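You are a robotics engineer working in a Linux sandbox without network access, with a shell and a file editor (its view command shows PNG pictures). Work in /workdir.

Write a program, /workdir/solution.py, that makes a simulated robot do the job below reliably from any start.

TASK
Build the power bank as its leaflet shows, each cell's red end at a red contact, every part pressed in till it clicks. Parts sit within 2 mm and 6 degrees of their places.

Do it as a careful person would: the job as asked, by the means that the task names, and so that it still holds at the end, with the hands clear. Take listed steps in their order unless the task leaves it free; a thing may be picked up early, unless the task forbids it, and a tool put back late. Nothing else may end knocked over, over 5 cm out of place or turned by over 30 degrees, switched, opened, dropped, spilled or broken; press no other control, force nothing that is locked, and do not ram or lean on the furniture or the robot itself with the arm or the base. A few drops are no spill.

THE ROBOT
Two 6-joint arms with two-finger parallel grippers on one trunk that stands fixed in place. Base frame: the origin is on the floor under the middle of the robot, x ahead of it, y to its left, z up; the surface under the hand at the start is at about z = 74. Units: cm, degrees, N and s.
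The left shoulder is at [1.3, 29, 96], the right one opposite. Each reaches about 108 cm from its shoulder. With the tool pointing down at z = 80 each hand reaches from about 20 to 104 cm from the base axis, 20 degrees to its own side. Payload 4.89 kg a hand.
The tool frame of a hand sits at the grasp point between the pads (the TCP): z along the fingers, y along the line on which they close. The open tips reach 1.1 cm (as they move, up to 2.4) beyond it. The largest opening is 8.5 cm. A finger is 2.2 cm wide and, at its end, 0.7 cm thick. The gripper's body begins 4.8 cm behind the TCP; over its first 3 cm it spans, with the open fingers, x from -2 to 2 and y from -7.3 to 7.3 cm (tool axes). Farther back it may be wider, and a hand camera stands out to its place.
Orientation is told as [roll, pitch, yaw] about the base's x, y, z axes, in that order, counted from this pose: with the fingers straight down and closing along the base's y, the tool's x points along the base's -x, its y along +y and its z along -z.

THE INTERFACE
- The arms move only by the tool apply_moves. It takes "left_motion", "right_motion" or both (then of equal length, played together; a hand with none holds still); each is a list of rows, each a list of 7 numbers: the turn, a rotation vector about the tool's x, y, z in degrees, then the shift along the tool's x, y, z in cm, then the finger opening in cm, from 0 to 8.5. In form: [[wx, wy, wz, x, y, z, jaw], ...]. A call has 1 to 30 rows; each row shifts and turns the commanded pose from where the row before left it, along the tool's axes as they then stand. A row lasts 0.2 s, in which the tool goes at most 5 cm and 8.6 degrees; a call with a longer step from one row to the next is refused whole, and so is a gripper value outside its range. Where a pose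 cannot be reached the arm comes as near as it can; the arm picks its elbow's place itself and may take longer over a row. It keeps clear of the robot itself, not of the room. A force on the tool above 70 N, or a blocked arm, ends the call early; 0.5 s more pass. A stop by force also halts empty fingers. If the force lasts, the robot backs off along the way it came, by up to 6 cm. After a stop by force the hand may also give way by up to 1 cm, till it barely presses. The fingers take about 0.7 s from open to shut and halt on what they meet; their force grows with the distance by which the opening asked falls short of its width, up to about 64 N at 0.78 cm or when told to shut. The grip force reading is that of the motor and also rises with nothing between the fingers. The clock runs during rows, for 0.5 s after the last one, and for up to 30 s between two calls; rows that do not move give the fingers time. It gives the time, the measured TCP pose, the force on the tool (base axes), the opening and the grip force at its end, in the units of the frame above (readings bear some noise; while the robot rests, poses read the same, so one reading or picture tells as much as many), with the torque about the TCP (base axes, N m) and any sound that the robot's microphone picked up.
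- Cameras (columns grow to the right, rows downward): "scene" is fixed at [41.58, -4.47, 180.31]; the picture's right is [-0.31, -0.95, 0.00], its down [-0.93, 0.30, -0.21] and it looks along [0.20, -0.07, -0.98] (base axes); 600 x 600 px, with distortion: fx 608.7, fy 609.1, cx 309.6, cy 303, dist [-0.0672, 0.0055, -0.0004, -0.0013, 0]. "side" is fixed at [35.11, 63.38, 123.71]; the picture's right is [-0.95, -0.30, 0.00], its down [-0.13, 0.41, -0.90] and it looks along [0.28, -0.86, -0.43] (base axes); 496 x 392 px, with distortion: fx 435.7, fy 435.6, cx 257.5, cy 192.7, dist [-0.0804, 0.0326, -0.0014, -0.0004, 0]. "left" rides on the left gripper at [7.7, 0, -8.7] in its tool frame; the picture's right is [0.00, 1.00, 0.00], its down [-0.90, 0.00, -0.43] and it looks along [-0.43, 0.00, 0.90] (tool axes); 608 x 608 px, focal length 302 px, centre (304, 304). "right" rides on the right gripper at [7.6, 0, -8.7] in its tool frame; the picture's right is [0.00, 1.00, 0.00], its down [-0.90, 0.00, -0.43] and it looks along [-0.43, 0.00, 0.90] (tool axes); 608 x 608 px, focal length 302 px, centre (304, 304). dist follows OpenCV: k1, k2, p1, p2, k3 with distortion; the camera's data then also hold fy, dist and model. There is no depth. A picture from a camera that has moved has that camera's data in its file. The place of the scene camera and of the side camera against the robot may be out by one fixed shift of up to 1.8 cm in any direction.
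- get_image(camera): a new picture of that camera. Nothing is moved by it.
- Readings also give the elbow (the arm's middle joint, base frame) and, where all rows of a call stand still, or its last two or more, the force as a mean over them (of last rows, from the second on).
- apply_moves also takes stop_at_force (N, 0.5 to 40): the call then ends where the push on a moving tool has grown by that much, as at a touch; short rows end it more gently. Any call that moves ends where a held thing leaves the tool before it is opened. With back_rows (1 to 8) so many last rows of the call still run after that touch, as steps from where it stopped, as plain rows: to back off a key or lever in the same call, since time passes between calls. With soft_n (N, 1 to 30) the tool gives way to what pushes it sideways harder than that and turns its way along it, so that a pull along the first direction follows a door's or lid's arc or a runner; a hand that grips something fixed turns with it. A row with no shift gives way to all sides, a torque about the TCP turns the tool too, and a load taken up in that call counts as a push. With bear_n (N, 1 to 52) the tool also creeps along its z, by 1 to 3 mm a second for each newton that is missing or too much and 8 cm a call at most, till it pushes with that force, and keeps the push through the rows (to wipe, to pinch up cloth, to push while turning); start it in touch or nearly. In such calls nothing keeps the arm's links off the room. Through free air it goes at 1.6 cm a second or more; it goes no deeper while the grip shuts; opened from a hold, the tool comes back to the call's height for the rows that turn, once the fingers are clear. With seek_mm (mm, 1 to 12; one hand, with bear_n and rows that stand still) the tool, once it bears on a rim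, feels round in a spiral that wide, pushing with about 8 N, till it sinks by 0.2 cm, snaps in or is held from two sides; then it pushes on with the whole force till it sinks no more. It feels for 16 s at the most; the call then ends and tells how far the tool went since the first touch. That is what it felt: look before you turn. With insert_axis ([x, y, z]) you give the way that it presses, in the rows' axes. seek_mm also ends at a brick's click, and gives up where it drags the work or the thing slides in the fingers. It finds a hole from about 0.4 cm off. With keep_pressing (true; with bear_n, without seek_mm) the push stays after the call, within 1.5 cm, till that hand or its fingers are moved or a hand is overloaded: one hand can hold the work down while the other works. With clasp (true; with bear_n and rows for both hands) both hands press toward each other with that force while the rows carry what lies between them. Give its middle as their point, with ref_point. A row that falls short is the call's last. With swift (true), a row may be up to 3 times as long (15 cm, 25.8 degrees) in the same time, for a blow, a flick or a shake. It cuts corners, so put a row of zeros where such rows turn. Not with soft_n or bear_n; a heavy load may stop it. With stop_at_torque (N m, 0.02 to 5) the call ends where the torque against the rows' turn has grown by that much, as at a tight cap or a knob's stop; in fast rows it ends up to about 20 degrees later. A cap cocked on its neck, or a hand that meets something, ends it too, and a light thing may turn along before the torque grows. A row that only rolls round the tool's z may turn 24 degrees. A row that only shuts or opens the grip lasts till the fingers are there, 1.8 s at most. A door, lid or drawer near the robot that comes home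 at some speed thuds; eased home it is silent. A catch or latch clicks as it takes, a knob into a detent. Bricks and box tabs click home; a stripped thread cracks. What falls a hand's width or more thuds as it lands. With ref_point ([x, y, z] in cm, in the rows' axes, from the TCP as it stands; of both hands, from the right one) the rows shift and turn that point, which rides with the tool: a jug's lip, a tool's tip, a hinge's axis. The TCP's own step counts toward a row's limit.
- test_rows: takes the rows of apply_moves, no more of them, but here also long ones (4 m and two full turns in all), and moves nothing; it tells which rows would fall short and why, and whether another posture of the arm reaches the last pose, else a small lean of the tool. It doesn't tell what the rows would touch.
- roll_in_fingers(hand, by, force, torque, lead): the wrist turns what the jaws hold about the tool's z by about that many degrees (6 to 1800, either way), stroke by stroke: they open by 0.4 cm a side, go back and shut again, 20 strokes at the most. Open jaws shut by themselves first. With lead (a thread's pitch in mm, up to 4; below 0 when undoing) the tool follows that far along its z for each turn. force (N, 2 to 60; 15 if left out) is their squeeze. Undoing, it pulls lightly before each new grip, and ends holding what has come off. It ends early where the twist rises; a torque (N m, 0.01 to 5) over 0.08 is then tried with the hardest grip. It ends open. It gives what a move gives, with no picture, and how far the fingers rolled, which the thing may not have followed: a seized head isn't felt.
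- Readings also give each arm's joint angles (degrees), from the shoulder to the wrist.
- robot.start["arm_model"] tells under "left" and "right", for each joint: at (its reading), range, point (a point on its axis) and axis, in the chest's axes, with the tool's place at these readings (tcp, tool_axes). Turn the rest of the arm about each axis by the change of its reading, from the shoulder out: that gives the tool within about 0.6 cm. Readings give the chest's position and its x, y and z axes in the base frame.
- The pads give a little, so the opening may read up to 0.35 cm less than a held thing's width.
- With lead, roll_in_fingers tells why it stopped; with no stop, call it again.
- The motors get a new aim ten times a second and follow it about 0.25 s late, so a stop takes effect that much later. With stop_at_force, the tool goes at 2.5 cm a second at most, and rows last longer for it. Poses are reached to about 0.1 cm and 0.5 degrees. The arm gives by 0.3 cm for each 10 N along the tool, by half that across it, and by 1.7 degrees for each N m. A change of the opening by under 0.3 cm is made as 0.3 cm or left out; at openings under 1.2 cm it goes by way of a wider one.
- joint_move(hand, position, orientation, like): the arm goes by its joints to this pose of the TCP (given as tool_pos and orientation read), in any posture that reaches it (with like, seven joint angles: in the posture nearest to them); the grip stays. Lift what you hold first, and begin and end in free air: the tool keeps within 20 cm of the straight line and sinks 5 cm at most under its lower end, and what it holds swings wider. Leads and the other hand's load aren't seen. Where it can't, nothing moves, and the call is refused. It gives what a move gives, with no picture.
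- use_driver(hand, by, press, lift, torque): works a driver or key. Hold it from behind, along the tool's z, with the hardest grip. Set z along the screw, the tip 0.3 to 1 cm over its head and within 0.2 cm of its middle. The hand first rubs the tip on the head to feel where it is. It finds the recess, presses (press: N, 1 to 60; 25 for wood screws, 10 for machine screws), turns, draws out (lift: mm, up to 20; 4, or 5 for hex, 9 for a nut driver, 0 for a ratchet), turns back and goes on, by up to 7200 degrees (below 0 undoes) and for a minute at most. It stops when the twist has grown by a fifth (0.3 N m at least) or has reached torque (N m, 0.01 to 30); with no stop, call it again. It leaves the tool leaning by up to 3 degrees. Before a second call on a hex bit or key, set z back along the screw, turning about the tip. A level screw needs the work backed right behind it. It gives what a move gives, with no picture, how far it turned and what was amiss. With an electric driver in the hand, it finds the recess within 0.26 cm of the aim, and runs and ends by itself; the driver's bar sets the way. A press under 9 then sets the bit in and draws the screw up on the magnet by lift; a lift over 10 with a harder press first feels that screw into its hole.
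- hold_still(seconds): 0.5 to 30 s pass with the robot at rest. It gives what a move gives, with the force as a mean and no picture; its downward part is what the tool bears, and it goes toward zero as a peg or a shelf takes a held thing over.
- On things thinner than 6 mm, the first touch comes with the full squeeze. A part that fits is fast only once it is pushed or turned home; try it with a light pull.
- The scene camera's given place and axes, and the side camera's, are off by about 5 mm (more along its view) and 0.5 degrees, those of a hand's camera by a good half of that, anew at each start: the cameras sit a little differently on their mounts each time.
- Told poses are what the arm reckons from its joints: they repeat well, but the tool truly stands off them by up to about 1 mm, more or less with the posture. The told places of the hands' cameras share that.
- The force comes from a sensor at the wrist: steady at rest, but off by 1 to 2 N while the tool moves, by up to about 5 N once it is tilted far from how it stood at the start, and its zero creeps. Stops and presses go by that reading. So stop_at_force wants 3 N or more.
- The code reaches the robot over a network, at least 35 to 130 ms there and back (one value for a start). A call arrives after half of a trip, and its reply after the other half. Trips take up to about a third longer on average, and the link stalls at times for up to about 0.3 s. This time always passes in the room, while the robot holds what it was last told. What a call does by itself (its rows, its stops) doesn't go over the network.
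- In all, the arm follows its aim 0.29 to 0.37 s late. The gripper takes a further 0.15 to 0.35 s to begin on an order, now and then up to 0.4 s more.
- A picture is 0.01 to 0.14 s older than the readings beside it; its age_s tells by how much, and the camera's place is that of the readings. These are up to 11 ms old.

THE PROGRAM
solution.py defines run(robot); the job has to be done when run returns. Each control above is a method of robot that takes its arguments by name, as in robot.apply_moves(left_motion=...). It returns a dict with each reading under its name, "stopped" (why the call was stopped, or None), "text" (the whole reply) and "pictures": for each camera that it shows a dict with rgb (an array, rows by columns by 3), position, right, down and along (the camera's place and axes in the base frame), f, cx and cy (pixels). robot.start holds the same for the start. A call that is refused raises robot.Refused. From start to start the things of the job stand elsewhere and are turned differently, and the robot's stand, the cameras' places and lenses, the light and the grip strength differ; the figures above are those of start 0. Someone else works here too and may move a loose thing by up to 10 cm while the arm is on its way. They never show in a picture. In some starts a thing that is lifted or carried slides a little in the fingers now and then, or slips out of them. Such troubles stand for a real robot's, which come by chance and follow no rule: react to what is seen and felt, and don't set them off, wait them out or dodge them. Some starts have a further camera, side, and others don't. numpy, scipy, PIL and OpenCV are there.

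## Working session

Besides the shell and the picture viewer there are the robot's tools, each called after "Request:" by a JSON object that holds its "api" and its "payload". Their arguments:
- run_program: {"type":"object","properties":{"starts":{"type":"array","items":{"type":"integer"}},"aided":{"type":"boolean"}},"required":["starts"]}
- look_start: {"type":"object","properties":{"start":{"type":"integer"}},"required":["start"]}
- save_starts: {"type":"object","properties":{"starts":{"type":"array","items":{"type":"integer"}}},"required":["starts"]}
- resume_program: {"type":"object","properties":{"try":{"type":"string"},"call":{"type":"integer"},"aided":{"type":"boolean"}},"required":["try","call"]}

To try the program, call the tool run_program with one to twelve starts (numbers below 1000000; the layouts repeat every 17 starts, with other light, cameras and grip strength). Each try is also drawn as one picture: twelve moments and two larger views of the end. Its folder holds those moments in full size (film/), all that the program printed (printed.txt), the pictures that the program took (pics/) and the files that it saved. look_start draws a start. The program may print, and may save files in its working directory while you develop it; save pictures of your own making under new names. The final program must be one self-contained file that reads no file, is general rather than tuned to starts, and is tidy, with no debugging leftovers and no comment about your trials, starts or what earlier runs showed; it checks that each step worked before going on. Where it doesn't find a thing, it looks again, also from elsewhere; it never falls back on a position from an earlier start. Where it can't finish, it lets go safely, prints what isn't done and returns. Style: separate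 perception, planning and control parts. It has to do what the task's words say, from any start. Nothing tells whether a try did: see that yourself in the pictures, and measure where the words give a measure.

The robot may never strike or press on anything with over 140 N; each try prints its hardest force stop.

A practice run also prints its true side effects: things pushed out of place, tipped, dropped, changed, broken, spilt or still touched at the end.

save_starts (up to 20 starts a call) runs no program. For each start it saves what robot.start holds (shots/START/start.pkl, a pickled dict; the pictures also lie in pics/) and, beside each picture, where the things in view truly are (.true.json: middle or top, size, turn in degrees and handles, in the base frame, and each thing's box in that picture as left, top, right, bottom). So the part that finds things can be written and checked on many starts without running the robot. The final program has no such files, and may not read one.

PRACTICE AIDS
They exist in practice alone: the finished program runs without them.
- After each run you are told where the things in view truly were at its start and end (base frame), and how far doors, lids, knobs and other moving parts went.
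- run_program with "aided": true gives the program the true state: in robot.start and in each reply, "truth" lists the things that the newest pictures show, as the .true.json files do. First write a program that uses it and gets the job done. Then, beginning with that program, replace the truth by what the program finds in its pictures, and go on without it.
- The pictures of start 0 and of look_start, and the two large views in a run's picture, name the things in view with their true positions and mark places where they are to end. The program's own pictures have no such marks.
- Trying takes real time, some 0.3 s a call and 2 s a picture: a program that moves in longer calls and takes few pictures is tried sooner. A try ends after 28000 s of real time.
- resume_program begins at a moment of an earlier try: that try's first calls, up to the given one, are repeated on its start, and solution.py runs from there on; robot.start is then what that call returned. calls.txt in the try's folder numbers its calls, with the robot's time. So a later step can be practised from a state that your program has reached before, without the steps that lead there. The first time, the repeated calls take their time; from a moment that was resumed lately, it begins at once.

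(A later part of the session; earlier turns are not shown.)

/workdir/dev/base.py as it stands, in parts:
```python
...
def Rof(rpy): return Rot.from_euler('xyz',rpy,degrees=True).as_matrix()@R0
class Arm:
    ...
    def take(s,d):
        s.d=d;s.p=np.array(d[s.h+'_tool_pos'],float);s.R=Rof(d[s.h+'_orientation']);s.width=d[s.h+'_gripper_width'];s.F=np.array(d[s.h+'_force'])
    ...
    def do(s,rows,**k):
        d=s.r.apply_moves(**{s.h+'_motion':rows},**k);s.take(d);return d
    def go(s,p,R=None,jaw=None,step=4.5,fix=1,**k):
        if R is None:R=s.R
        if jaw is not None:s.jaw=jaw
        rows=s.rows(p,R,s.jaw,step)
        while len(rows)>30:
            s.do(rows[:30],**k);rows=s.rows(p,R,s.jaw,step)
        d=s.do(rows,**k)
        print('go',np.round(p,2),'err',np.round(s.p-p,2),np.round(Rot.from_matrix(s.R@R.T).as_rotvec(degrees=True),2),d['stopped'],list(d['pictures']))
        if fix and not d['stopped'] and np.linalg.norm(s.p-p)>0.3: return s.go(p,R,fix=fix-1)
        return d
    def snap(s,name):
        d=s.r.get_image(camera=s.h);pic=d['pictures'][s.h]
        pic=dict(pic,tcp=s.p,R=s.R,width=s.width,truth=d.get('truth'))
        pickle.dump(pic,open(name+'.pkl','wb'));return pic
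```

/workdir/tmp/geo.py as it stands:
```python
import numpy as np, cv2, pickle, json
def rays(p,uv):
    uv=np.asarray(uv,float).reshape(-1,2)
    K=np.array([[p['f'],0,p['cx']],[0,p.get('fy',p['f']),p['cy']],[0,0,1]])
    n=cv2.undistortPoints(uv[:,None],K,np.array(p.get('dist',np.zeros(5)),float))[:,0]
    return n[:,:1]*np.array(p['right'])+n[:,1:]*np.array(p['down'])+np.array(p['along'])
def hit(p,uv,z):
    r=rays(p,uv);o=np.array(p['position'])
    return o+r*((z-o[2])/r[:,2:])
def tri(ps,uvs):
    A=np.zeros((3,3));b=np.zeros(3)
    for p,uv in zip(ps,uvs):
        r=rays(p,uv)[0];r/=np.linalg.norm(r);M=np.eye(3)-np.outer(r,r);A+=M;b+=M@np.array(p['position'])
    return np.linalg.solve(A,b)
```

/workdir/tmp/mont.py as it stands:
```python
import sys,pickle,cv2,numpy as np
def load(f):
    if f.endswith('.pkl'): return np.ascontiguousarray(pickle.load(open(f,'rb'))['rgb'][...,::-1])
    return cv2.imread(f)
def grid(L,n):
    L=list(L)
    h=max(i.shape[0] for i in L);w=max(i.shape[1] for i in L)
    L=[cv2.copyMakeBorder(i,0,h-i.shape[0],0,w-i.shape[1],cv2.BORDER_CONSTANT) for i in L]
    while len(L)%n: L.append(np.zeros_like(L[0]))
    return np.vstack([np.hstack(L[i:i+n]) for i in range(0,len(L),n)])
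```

View /workdir/tmp/a.png

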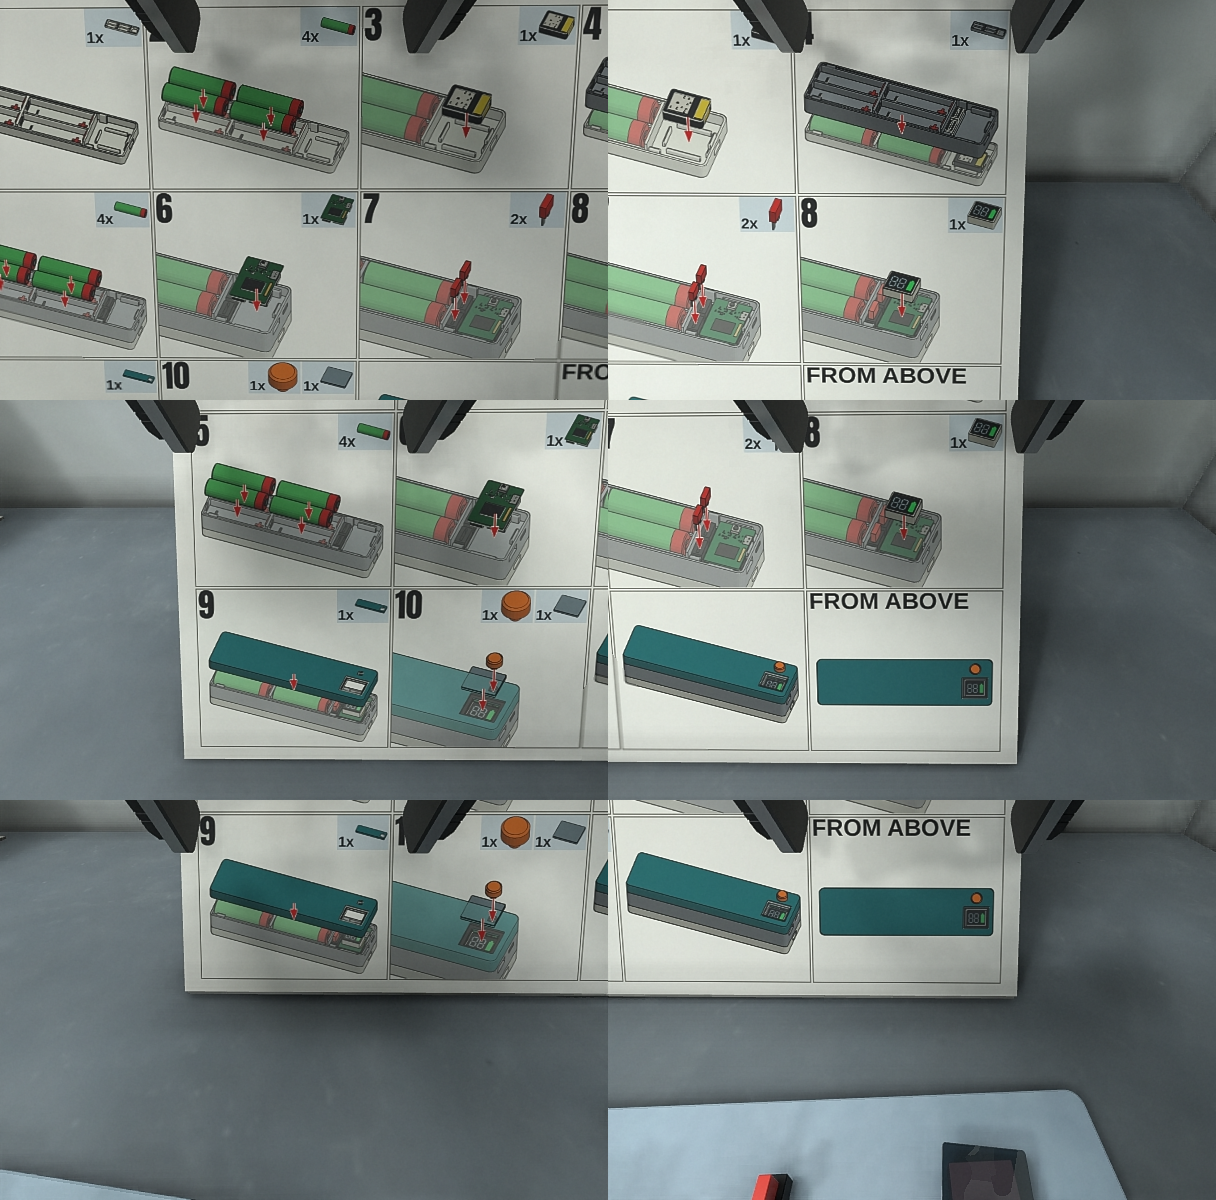

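```bash
cd /workdir/tmp; python -c "
from mont import *
a=cv2.imread('a.png')
def c(x,y,w=130,h=130): return cv2.resize(a[y:y+h,x:x+w],None,fx=4,fy=4,interpolation=cv2.INTER_CUBIC)
cv2.imwrite('b.png',grid([c(620,60),c(185,240),c(650,245),c(830,245),c(415,630),c(885,860)],3))
L=[load(f'../runs/002_start0/{k}.pkl')[:420] for k in ('tray1','tray2','tray3','cover','grey','white')]
cv2.imwrite('c.png',grid(L,3))
"
```

```text
(no output)
```

View /workdir/tmp/b.png

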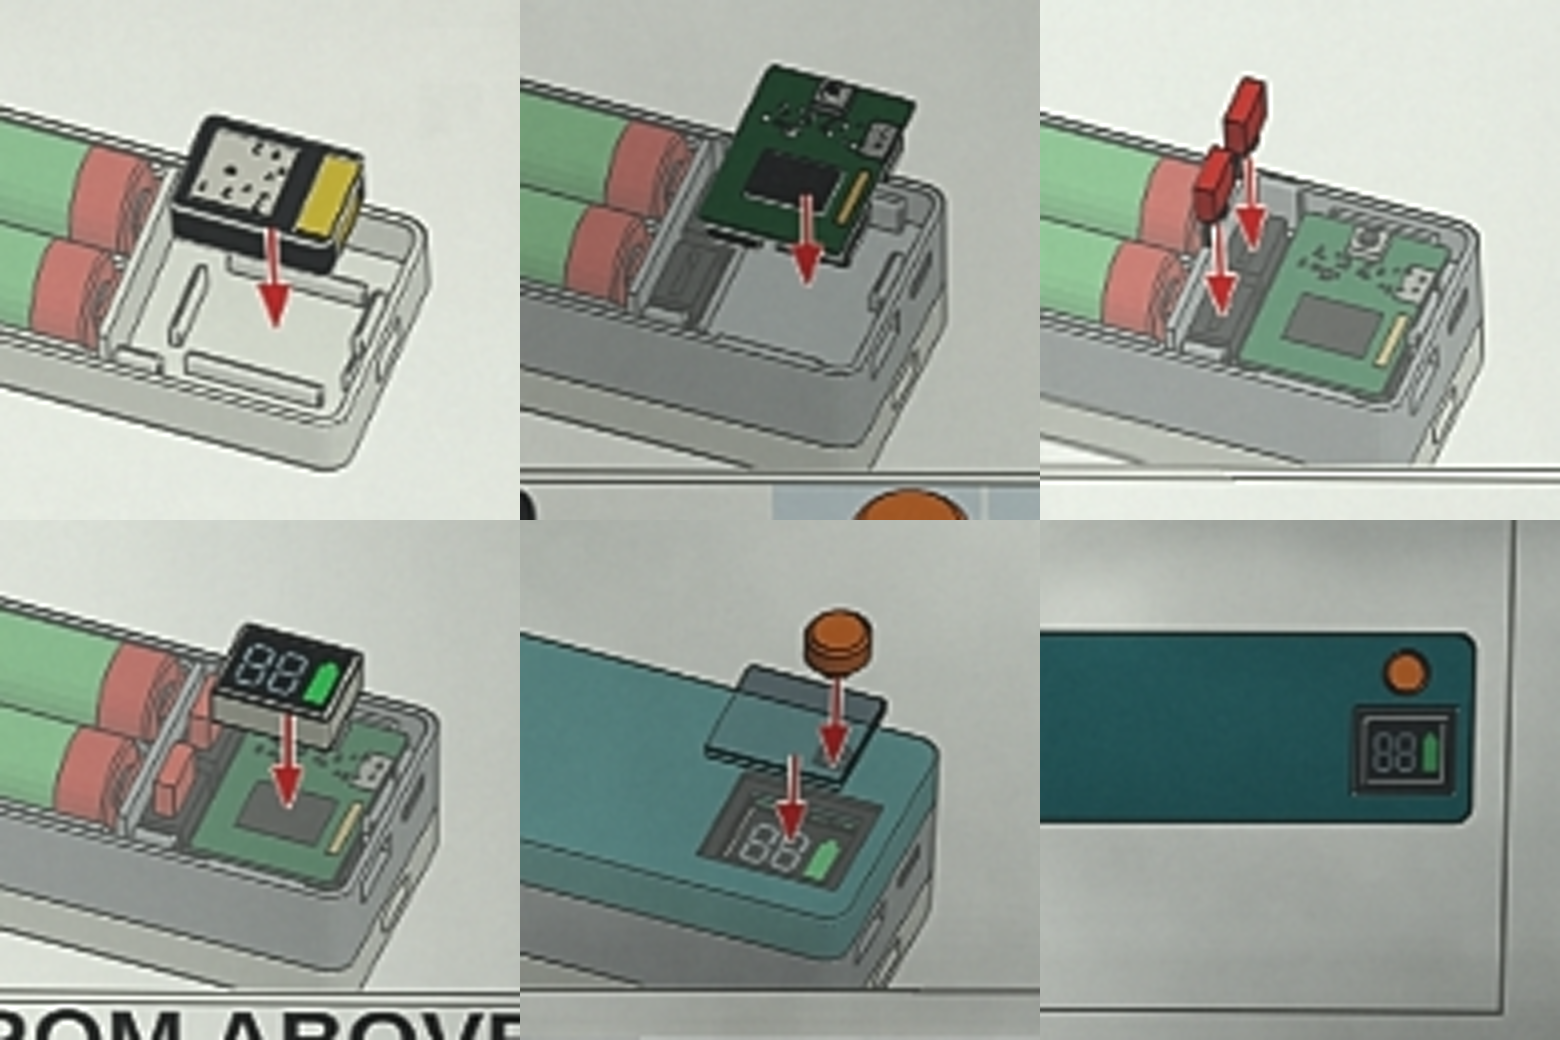

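View /workdir/tmp/c.png

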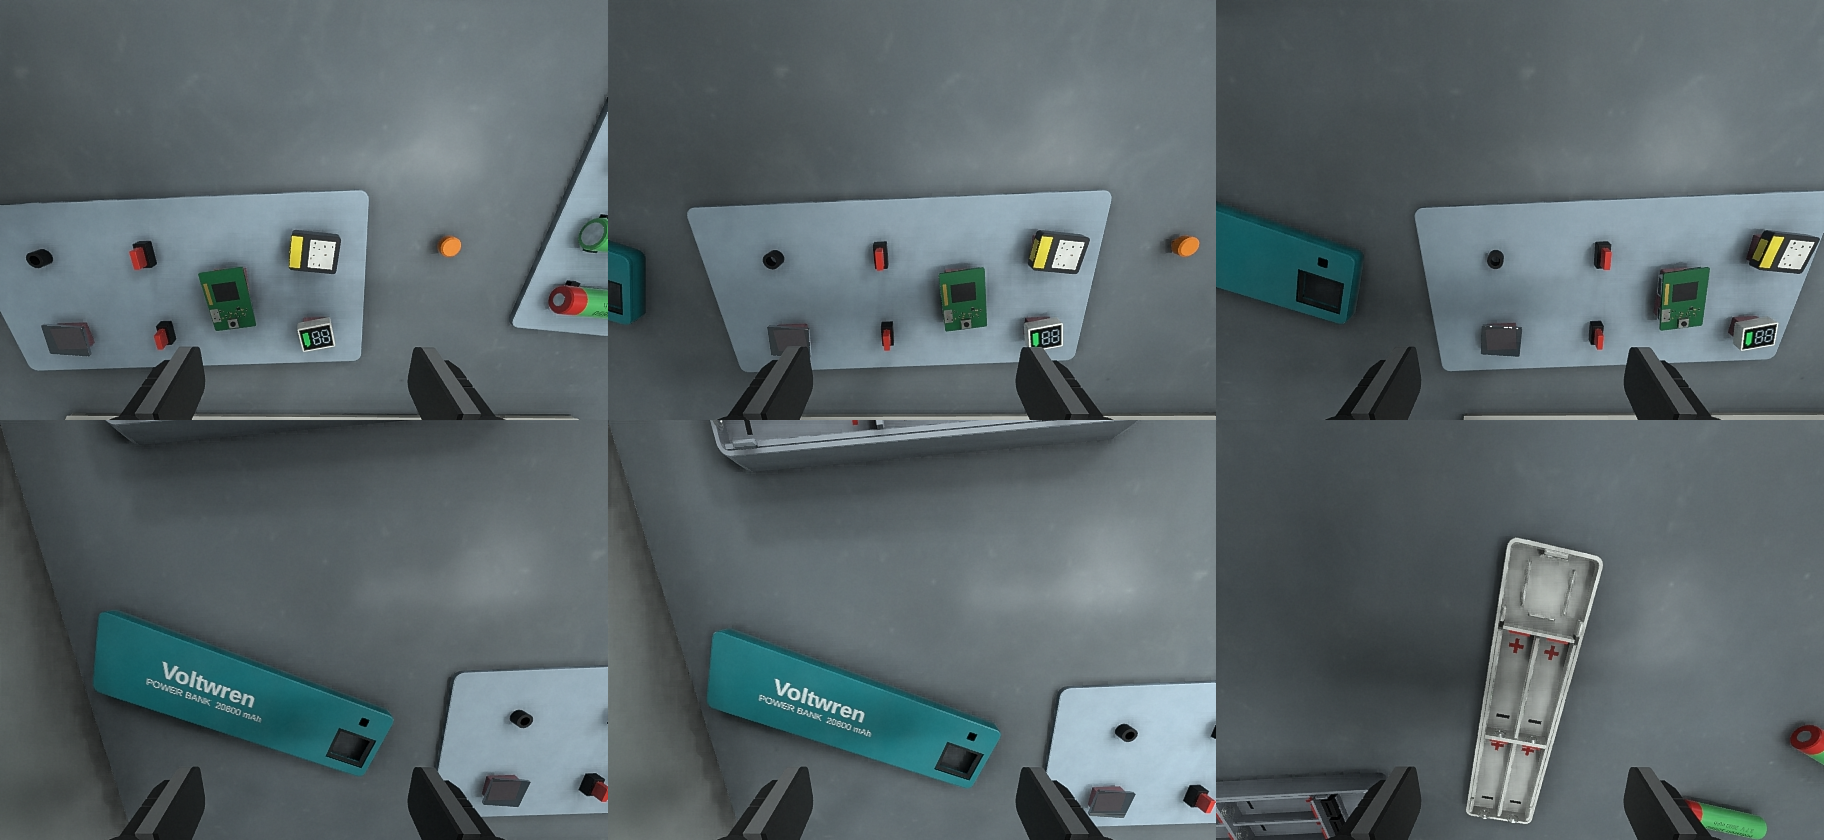

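```bash
cd /workdir/tmp; cat >> geo.py <<'E'
def proj(p,X):
    X=np.asarray(X,float);d=X-np.array(p['position'])
    z=d@np.array(p['along']);x=d@np.array(p['right'])/z;y=d@np.array(p['down'])/z
    if 'dist' in p and p['dist'] is not None:
        k1,k2,p1,p2,k3=p['dist'];r2=x*x+y*y;g=1+k1*r2+k2*r2**2+k3*r2**3
        x,y=x*g+2*p1*x*y+p2*(r2+2*x*x),y*g+p1*(r2+2*y*y)+2*p2*x*y
    return np.stack([p['f']*x+p['cx'],p.get('fy',p['f'])*y+p['cy']],-1)
def ortho(p,x0,x1,y0,y1,z,s):
    xs=np.arange(x1,x0,-1/s);ys=np.arange(y1,y0,-1/s)
    X=np.stack(np.broadcast_arrays(xs[:,None],ys[None],z),-1)
    uv=proj(p,X).astype(np.float32)
    return cv2.remap(np.ascontiguousarray(p['rgb'][...,::-1]),uv[...,0],uv[...,1],cv2.INTER_CUBIC)
E
python -c "
from geo import *;from mont import *
L=[];M=[]
for s in range(17):
    d=pickle.load(open(f'../shots/{s}/start.pkl','rb'));P=d['pictures']
    o=ortho(P['scene'],20,120,-80,40,74,3)
    for y in range(-80,41,10): cv2.line(o,((40-y)*3,290),((40-y)*3,300),(0,255,255))
    cv2.line(o,(300,0),(300,300),(0,0,255));cv2.line(o,(330,0),(330,300),(0,255,255));cv2.line(o,(0,90),(360,90),(0,0,255))
    cv2.putText(o,str(s),(5,20),0,.7,(0,255,255),2);L.append(o)
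    M.append(cv2.resize(P['right']['rgb'][:400,:,::-1],None,fx=.6,fy=.6,interpolation=cv2.INTER_AREA))
    print(s,P['right']['f'],P['left']['f'],P['right']['cx'],P['right']['cy'],'dist' in P['right'],P['scene']['f'],P['scene']['position'])
cv2.imwrite('a.png',grid(L,5));cv2.imwrite('b.png',grid(M,5))
"
```

```text
0 302.4 302.4 304.0 304.0 False 608.7 [ 41.58  -4.47 180.31]
1 302.4 302.4 304.0 304.0 False 608.7 [ 31.11 -20.51 175.98]
2 302.4 302.4 304.0 304.0 False 582.2 [ 50.63 -36.43 175.26]
3 302.4 302.4 304.0 304.0 False 657.3 [ 36.93 -19.45 177.87]
4 302.4 302.4 304.0 304.0 False 584.1 [ 74.48 -16.32 180.57]
5 302.4 302.4 304.0 304.0 False 555.9 [ 50.2  -24.56 175.82]
6 302.4 302.4 304.0 304.0 False 605.4 [ 38.48 -15.96 177.97]
7 302.4 302.4 304.0 304.0 False 624.7 [ 27.98 -16.65 181.34]
8 302.4 302.4 304.0 304.0 False 754.4 [ 54.01   3.18 212.74]
9 302.4 302.4 304.0 304.0 False 699.6 [ 31.21   4.28 177.33]
10 302.4 302.4 304.0 304.0 False 589.0 [ 35.71 -23.22 178.53]
11 302.4 302.4 304.0 304.0 False 648.2 [ 36.46  -5.37 183.44]
12 302.4 302.4 304.0 304.0 False 754.4 [  6.74 -15.74 207.5 ]
13 302.4 302.4 304.0 304.0 False 741.5 [ 22.25   2.09 214.81]
14 302.4 302.4 304.0 304.0 False 586.3 [ 40.49 -22.6  181.6 ]
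15 302.4 302.4 304.0 304.0 False 609.1 [ 34.65  -7.6  170.38]
16 302.4 302.4 304.0 304.0 False 707.5 [ 23.79 -10.78 177.34]
```

View /workdir/tmp/a.png

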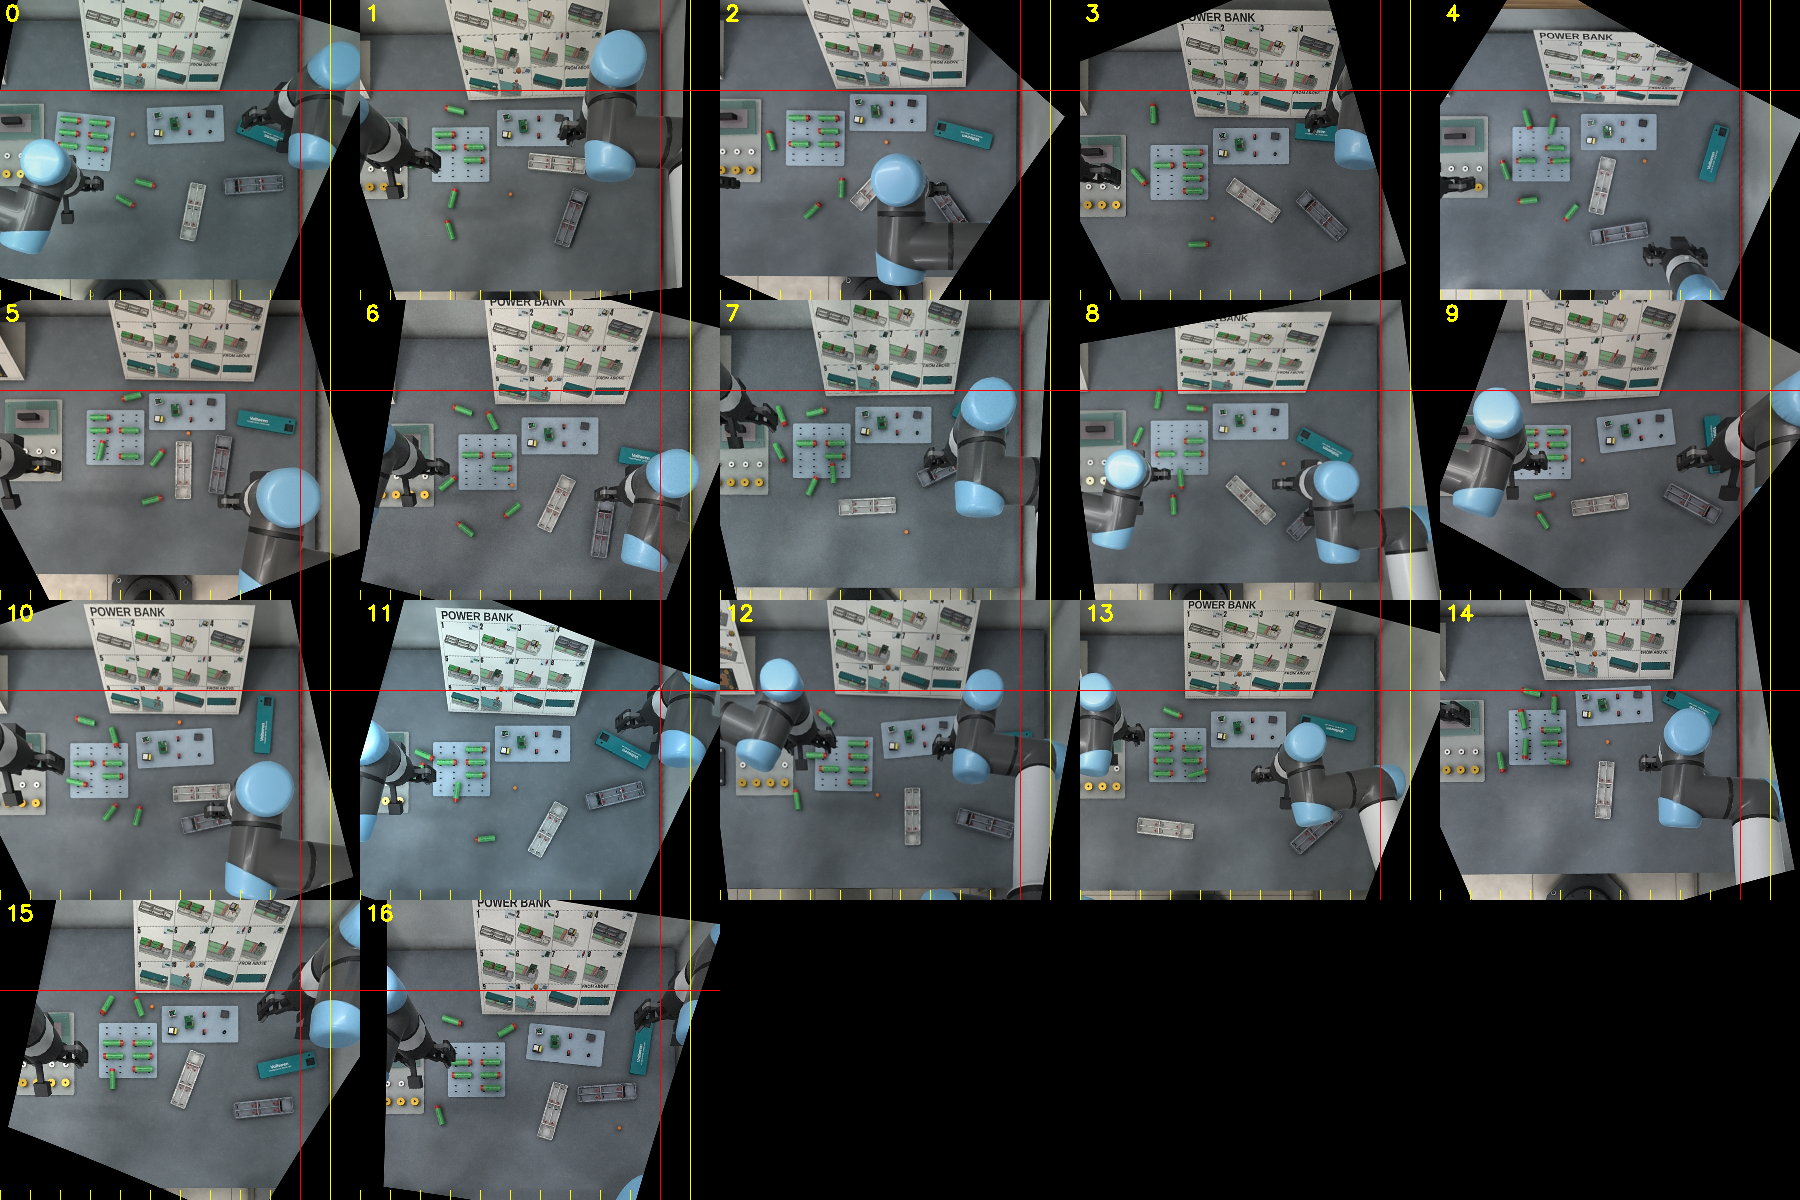

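View /workdir/tmp/b.png

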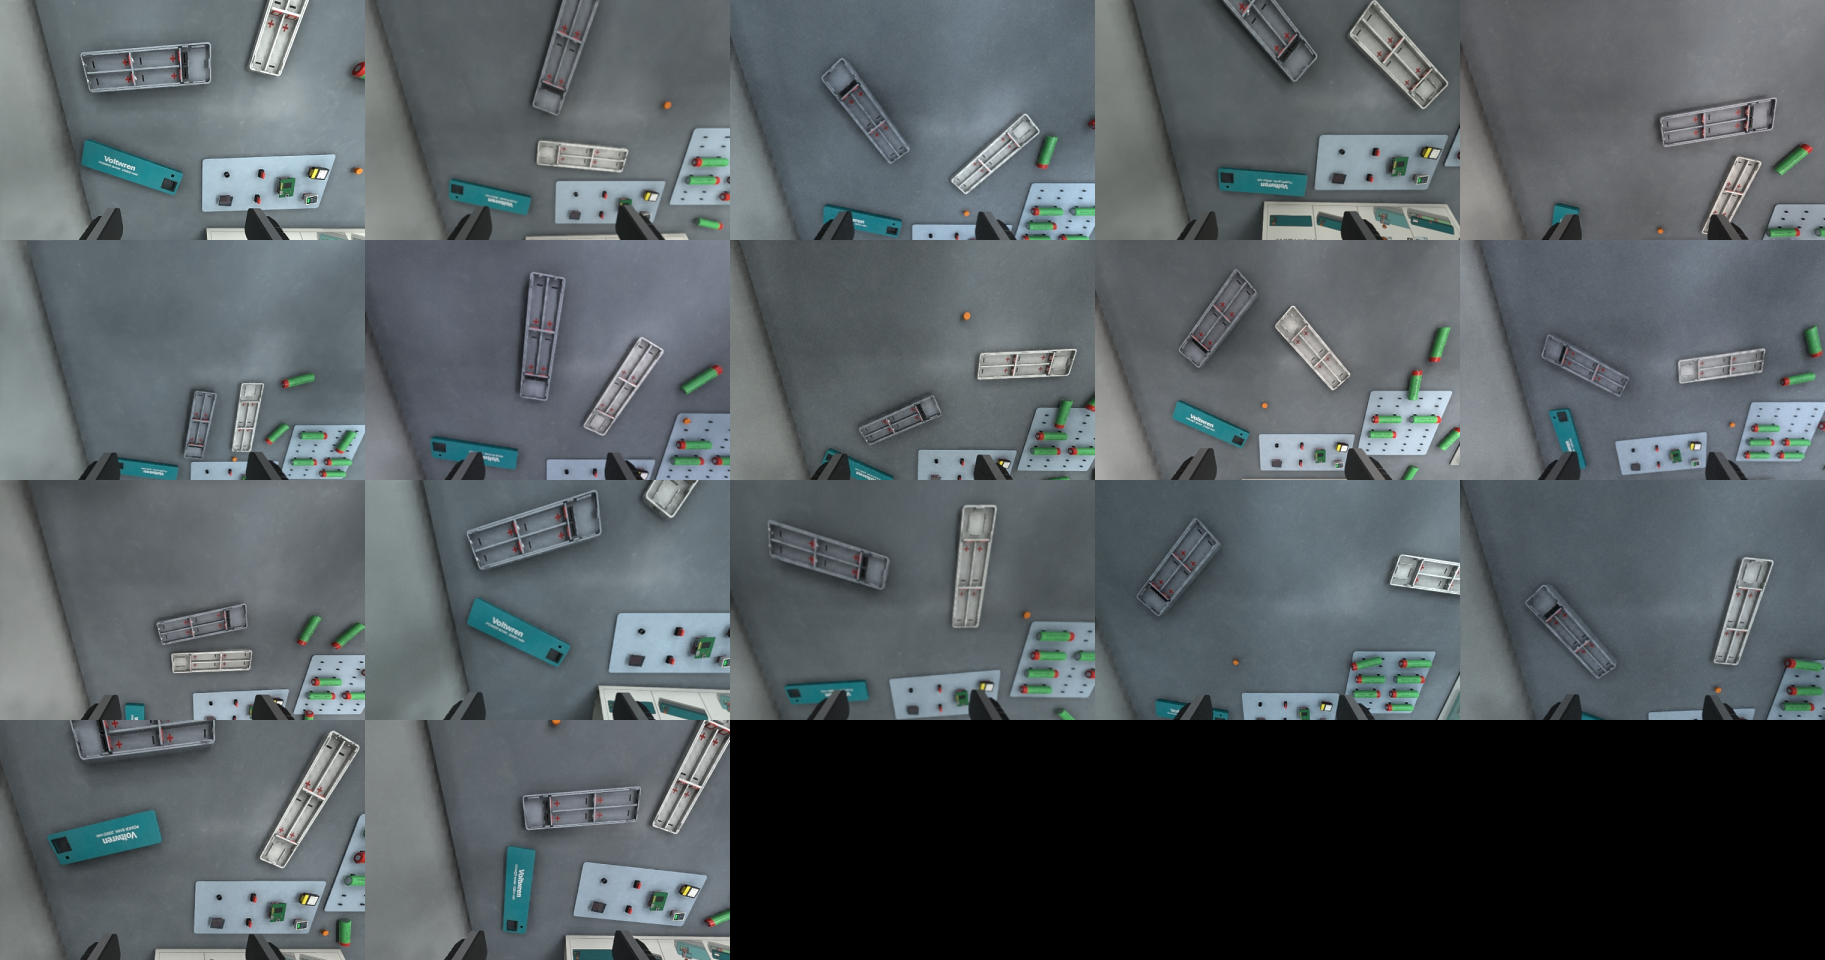

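```bash
cd /workdir; cat > dev/e2.py <<'E'
def Rz(a): return Rot.from_euler('z',a,degrees=True).as_matrix()
def run(robot):
    a=Arm(robot,'right');l=Arm(robot,'left')
    l.go([55,35,105])
    T={t['name']:t for t in robot.start['truth']['things']} if isinstance(robot.start['truth'],dict) else {t['name']:t for t in robot.start['truth']}
    a.go([50,0,90],Rof([0,0,0]))
    for j in (8.5,7,5.5,4,2.5,1.5,0.6,0):
        d=a.do([[0,0,0,0,0,0,j]]*3);a.jaw=j;a.snap(f'jaw{j}');print(j,a.width,d['right_grip_force'])
    for j in (0,2,5,8.5):
        a.go([45,0,78],jaw=j)
        d=a.do([[0,0,0,0,0,0.1,j]]*30,stop_at_force=4);print('touch',j,a.width,a.p,a.F,d['stopped'])
        d=robot.hold_still(seconds=0.5);a.take(d);print(a.p,a.F)
    a.go([45,0,84],jaw=8.5)
    pts=[]
    for n in ('white bottom shell','grey middle shell'):
        t=T[n];u=Rz(t['yaw'])[:,0]
        for i,s in enumerate((-6.5,-1.5,6.5)): pts.append((n[:4]+str(i),np.array(t['centre'])+u*s))
    pts+= [('cove',np.array([71,-52,0])+Rz(-9)[:,0]*6.5),('tra0',np.array([73,-20,0])),('tra1',np.array([72,-31,0]))]
    for yaw in (-90,0,90,170):
        R=Rof([0,0,yaw]);a.go([55,-25,84],R)
        for n,c in pts:
            t=c+Rz(yaw)[:,0]*3.5;t[2]=78.6
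            if t[0]>80 or (t[1]<-50):continue
            a.go(t,R);a.snap(f'{n}_{yaw}')
E
cat dev/base.py dev/e2.py > solution.py; sed -i "s/^        print('go'/        if d['stopped'] or np.linalg.norm(s.p-p)>0.25: print('go'/" dev/base.py; cat dev/base.py dev/e2.py > solution.py
```

```text
(no output)
```

Request:
{"api": "run_program", "payload": {"starts": [16], "aided": true}}

```text
start 16: the program ran to its end; ended at 111 s after 101 calls; force stops 0; side effects: none; picture: runs/003_start16/film.png
truly, at the start (base frame, cm): white bottom shell middle [49.9, -23.0, 74.7], turned 163.0 degrees; grey middle shell middle [55.5, -40.6, 75.2], turned -86.0 degrees; torch module middle [70.0, -17.9, 75.7], turned -104.0 degrees; green control board middle [72.2, -23.6, 75.8], turned -90.0 degrees; charge display middle [75.6, -18.6, 75.7], turned -86.0 degrees; red blade fuse middle [74.4, -28.9, 75.4], turned -96.0 degrees; red blade fuse middle [68.9, -28.3, 75.4], turned -96.0 degrees; teal top cover middle [71.0, -52.1, 74.6], turned -9.0 degrees; smoked window pane middle [73.7, -35.5, 75.4], turned -103.0 degrees; orange power button middle [44.2, -44.8, 74.6], turned -22.0 degrees; green lithium cell middle [48.6, 14.1, 74.9], turned 16.0 degrees; green lithium cell middle [61.7, 6.7, 75.4], turned 90.0 degrees; green lithium cell middle [65.9, 6.7, 75.4], turned -90.0 degrees; green lithium cell middle [79.8, 9.9, 74.9], turned -108.0 degrees; green lithium cell middle [57.5, -2.7, 75.4], turned 90.0 degrees; green lithium cell middle [61.7, -2.7, 75.4], turned -90.0 degrees
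truly, at the end (base frame, cm): white bottom shell middle [49.9, -23.0, 74.7], turned 163.0 degrees; grey middle shell middle [55.5, -40.6, 75.2], turned -86.0 degrees; torch module middle [70.0, -17.9, 75.7], turned -104.0 degrees; green control board middle [72.2, -23.6, 75.8], turned -90.0 degrees; charge display middle [75.6, -18.6, 75.7], turned -86.0 degrees; red blade fuse middle [74.4, -28.9, 75.4], turned -96.0 degrees; red blade fuse middle [68.9, -28.3, 75.4], turned -96.0 degrees; teal top cover middle [71.0, -52.1, 74.6], turned -9.0 degrees; smoked window pane middle [73.7, -35.5, 75.4], turned -103.0 degrees; orange power button middle [44.2, -44.8, 74.6], turned -22.0 degrees; green lithium cell middle [48.6, 14.1, 74.9], turned 16.0 degrees; green lithium cell middle [61.7, 6.7, 75.4], turned 90.0 degrees; green lithium cell middle [65.9, 6.7, 75.4], turned -90.0 degrees; green lithium cell middle [79.8, 9.9, 74.9], turned -108.0 degrees; green lithium cell middle [57.5, -2.7, 75.4], turned 90.0 degrees; green lithium cell middle [61.7, -2.7, 75.4], turned -90.0 degrees
8.5 8.51 0.1
7 7.03 0.1
5.5 5.52 0.0
4 4.03 0.0
2.5 2.52 0.0
1.5 1.51 0.1
0.6 0.67 0.1
0 0.0 36.8
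touch 0 0.0 [ 4.505e+01 -6.000e-02  7.639e+01] [ 0.6 -0.4  1.1] stopped in row 18 (right hand): the force on the tool changed by as much as was asked; the commanded pose now lies on the row's line, as far along as the tool got
[ 4.505e+01 -6.000e-02  7.640e+01] [ 0.3 -0.7  0.6]
touch 2 1.99 [44.98  0.08 76.43] [0.4 0.3 1.4] stopped in row 18 (right hand): the force on the tool changed by as much as was asked; the commanded pose now lies on the row's line, as far along as the tool got
[44.98  0.08 76.43] [0.6 0.4 0.5]
touch 5 5.01 [ 4.498e+01 -7.000e-02  7.612e+01] [-0.1 -0.6  1.2] stopped in row 21 (right hand): the force on the tool changed by as much as was asked; the commanded pose now lies on the row's line, as far along as the tool got
[44.98 -0.08 76.12] [-0.1 -0.3  0.7]
touch 8.5 8.51 [4.497e+01 7.000e-02 7.509e+01] [ 0.4 -0.5  3.4] None
[4.497e+01 7.000e-02 7.509e+01] [ 0.2 -0.7  3.2]
go [ 51.95 -38.5   78.6 ] err [-0.34  5.12  0.02] [-0.3   0.05 -0.6 ] None []
go [ 51.95 -38.5   78.6 ] err [-0.23  4.5   0.01] [-0.79  0.15 -1.1 ] None []
go [ 52.51 -46.48  78.6 ] err [-7.800e-01  1.211e+01  1.000e-02] [-0.79  0.15 -1.6 ] None []
go [ 52.51 -46.48  78.6 ] err [-0.71 11.8   0.03] [-0.79  0.15 -1.6 ] None []
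```

```bash
cd /workdir/tmp; python -c "
from mont import *
r='../runs/003_start16/'
L=[load(r+k+'.pkl') for k in ('jaw8.5','jaw2.5','jaw0','whit2_0','grey2_90','grey0_-90')]
cv2.imwrite('a.png',grid(L,3))
"; python -c "
import pickle,glob,numpy as np
np.set_printoptions(precision=4,suppress=True)
for f in sorted(glob.glob('../runs/003_start16/w*.pkl'))[:5]:
    p=pickle.load(open(f,'rb'));R=p['R']
    print(R.T@(p['position']-p['tcp']),R.T@p['right'],R.T@p['along'],p['position'],p['age_s'])
print(p['truth'][0] if isinstance(p['truth'],list) else p['truth'])
"
```

```text
[ 7.6754  0.0079 -8.6568] [ 0.0017  1.     -0.0011] [-0.4308  0.0017  0.9025] [ 56.2  -20.75  87.29] 0.046
[ 7.7205  0.0183 -8.6263] [ 0.0019  1.     -0.0013] [-0.4301  0.0021  0.9028] [ 51.98 -24.89  87.24] 0.036
[ 7.6832 -0.0326 -8.6632] [ 0.0006  1.     -0.0005] [-0.4299  0.0006  0.9029] [ 60.16 -25.65  87.3 ] 0.045
[ 7.6646  0.0166 -8.6704] [0.0013 1.     0.0005] [-0.4308  0.0001  0.9025] [ 56.11 -29.04  87.23] 0.048
[ 7.7152  0.0111 -8.6836] [0.0007 1.     0.0007] [-0.43   -0.0004  0.9029] [ 51.27 -19.25  87.29] 0.041
{'name': 'white bottom shell', 'centre': [49.9, -23.0, 74.7], 'size': [18.6, 5.1, 1.5], 'yaw': 163.0, 'tilt': 0, 'foot_top_z': [74.0, 75.5]}
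```

View /workdir/tmp/a.png

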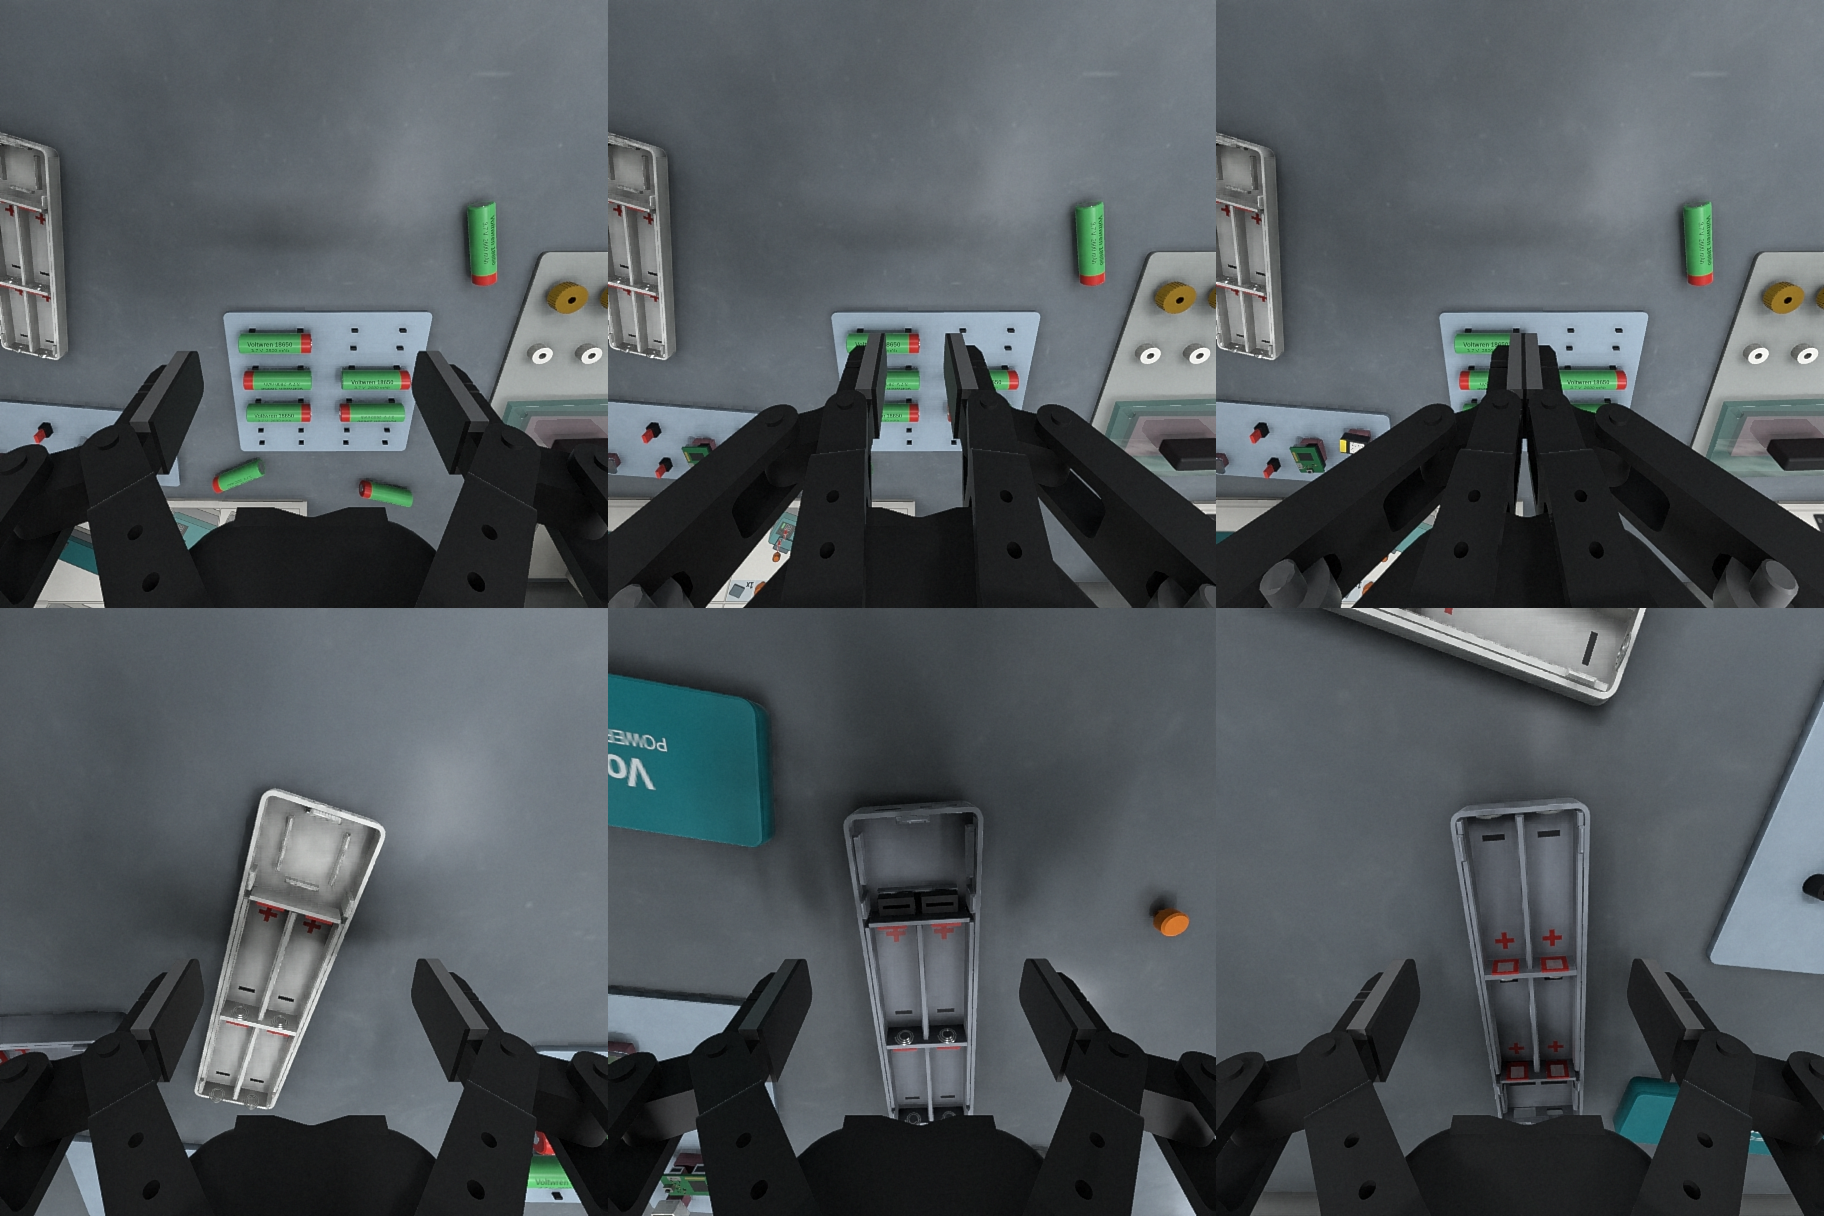

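```bash
cd /workdir/tmp; cat > ba.py <<'E'
import pickle,glob,sys,time,numpy as np,cv2
from scipy.spatial.transform import Rotation as Rot
from scipy.optimize import least_squares
from geo import *
np.set_printoptions(precision=3,suppress=True,linewidth=150)
def pose(p):
    M=np.array([p['right'],p['down'],p['along']]).T
    u,_,v=np.linalg.svd(M);return u@v,np.array(p['position'],float)
def corrected(p,x):
    R,t=pose(p);q=dict(p);R2=R@Rot.from_rotvec(x[:3],degrees=True).as_matrix()
    q.update(position=t+R@x[3:6],right=R2[:,0],down=R2[:,1],along=R2[:,2]);return q
def feats(p,z=74.8,s=20):
    c=np.array(p['position']);x1,y1=c[0]+18,c[1]+18
    o=cv2.cvtColor(ortho(p,x1-36,x1,y1-36,y1,z,s),cv2.COLOR_BGR2GRAY)
    k,d=cv2.SIFT_create(contrastThreshold=0.02).detectAndCompute(o,None)
    pt=np.array([i.pt for i in k])-0.25
    X=np.c_[x1-pt[:,1]/s,y1-pt[:,0]/s,np.full(len(pt),z)];uv=proj(p,X)
    ok=(uv[:,1]<340)&(uv.min(1)>8)&(uv[:,0]<600)&(np.array([i.size for i in k])<12)
    return X[ok],uv[ok],d[ok]
def match(P):
    F=[feats(p) for p in P];out=[]
    for i in range(len(P)):
        for j in range(i):
            a,b=F[i],F[j]
            if len(a[0])<2 or len(b[0])<2: continue
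            for m,n in cv2.BFMatcher().knnMatch(a[2],b[2],k=2):
                if m.distance<0.7*n.distance and np.linalg.norm(a[0][m.queryIdx]-b[0][m.trainIdx])<2: out.append((i,j,*a[1][m.queryIdx],*b[1][m.trainIdx]))
    return np.array(out)
def resid(x,P,M):
    PR=[pose(p) for p in P];R=np.array([a for a,b in PR]);t=np.array([b for a,b in PR])
    t=t+R@x[3:6];R=R@Rot.from_rotvec(x[:3],degrees=True).as_matrix()
    f=P[0]['f']*(1+(x[6] if len(x)>6 else 0))
    i,j=M[:,0].astype(int),M[:,1].astype(int);c=304+(x[7] if len(x)>7 else -0.5)
    def ray(k,uv):
        r=np.einsum('nij,nj->ni',R[k],np.c_[(uv-c)/f,np.ones(len(k))]);return r/np.linalg.norm(r,axis=1)[:,None]
    a,b=ray(i,M[:,2:4]),ray(j,M[:,4:6]);n=np.cross(a,b);n/=np.linalg.norm(n,axis=1)[:,None]
    return np.sum(n*(t[i]-t[j]),1)
if __name__=='__main__':
    fs=[f for f in sorted(glob.glob(sys.argv[1]+'/*_*.pkl')) if '170' not in f or 'grey' not in f]
    P=[pickle.load(open(f,'rb')) for f in fs]
    t=time.time();M=match(P);print(len(M),time.time()-t)
    for n in (6,7):
        r=least_squares(lambda x:np.r_[resid(x,P,M),x[3:6]*0.05],np.zeros(n),loss='cauchy',f_scale=0.02)
        e=resid(r.x,P,M);print(r.x,np.median(abs(resid(r.x*0,P,M))),np.median(abs(e)),np.percentile(abs(e),80))
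        if n==6: np.save(sys.argv[1]+'/cal.npy',r.x)
    for k in range(4):
        m=M[k::4];r=least_squares(lambda x:np.r_[resid(x,P,m),x[3:6]*0.05],np.zeros(6),loss='cauchy',f_scale=0.02);print(r.x)
E
python ba.py ../runs/003_start16
```

```text
806 3.0975358486175537
[ 0.163  0.008  0.093 -0.158 -0.105  0.599] 0.22075597918184944 0.024603797339646773 0.09192396331400869
[ 0.156  0.014  0.094 -0.16  -0.098  0.562  0.002] 0.22075597918184944 0.024392279444364347 0.09466447694312168
[ 0.01  -0.027  0.087 -0.151  0.092  0.124]
[ 0.076  0.019  0.115 -0.162  0.118  0.082]
[ 0.16  -0.004  0.081 -0.154  0.042  0.286]
[ 0.223  0.028  0.102 -0.163 -0.134  0.69 ]
```

```bash
cd /workdir/tmp; cat > pv.py <<'E'
from ba import *
from mont import grid
def Rz(a): return Rot.from_euler('z',a,degrees=True).as_matrix()
def portho(p,c,yaw,u0,u1,v0,v1,z,s,ticks=True,gain=1):
    us=u0+(np.arange(int((u1-u0)*s)))/s;vs=v1-(np.arange(int((v1-v0)*s)))/s
    L=np.stack(np.broadcast_arrays(us[None],vs[:,None],0),-1)
    X=L@Rz(yaw).T+np.array([c[0],c[1],z])
    uv=(proj(p,X)-0.5).astype(np.float32)
    o=cv2.remap(np.ascontiguousarray(p['rgb'][...,::-1]),uv[...,0],uv[...,1],cv2.INTER_CUBIC)
    o=np.clip(o.astype(float)*gain,0,255).astype(np.uint8)
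    if ticks:
        for u in range(int(np.ceil(u0)),int(u1)+1):
            x=int(round((u-u0)*s));cv2.line(o,(x,0),(x,10),(0,255,255));cv2.putText(o,str(u),(x+2,20),0,.4,(0,255,255))
            for v in range(int(np.ceil(v0)),int(v1)+1): cv2.circle(o,(x,int(round((v1-v)*s))),1,(255,0,255),-1)
        for v in range(int(np.ceil(v0)),int(v1)+1):
            y=int(round((v1-v)*s));cv2.line(o,(0,y),(10,y),(0,255,255));cv2.putText(o,str(v),(12,y+4),0,.4,(0,255,255))
    return o
CAL=np.array([0.05,0,0.09,-0.155,0.1,0.1])
def L(n,r='../runs/003_start16/'): return corrected(pickle.load(open(r+n+'.pkl','rb')),CAL)
E
python -c "
from pv import *
W=((49.9,-23.0),163);G=((55.5,-40.6),-86)
for n in ('whit1_0','whit1_90','whit1_-90','whit2_0','grey1_0','grey1_90','grey2_90'):
    p=L(n);c,y=W if n[0]=='w' else G
    print(n,Rz(-y)@(p['position']-[*c,74]))
cv2.imwrite('a.png',grid([portho(L('whit1_90'),*W,-10,10,-3,3,75.5,80),portho(L('grey1_0'),*G,-10,10,-3,3,76.4,80,gain=1.8)],1))
"
```

```text
whit1_0 [ 2.431  1.408 13.163]
whit1_90 [-2.755  3.861 13.243]
whit1_-90 [-0.106 -3.813 13.242]
whit2_0 [10.311  1.285 13.293]
grey1_0 [-1.614 -4.084 13.212]
grey1_90 [ 2.556 -0.084 13.143]
grey2_90 [10.603 -0.125 13.254]
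```

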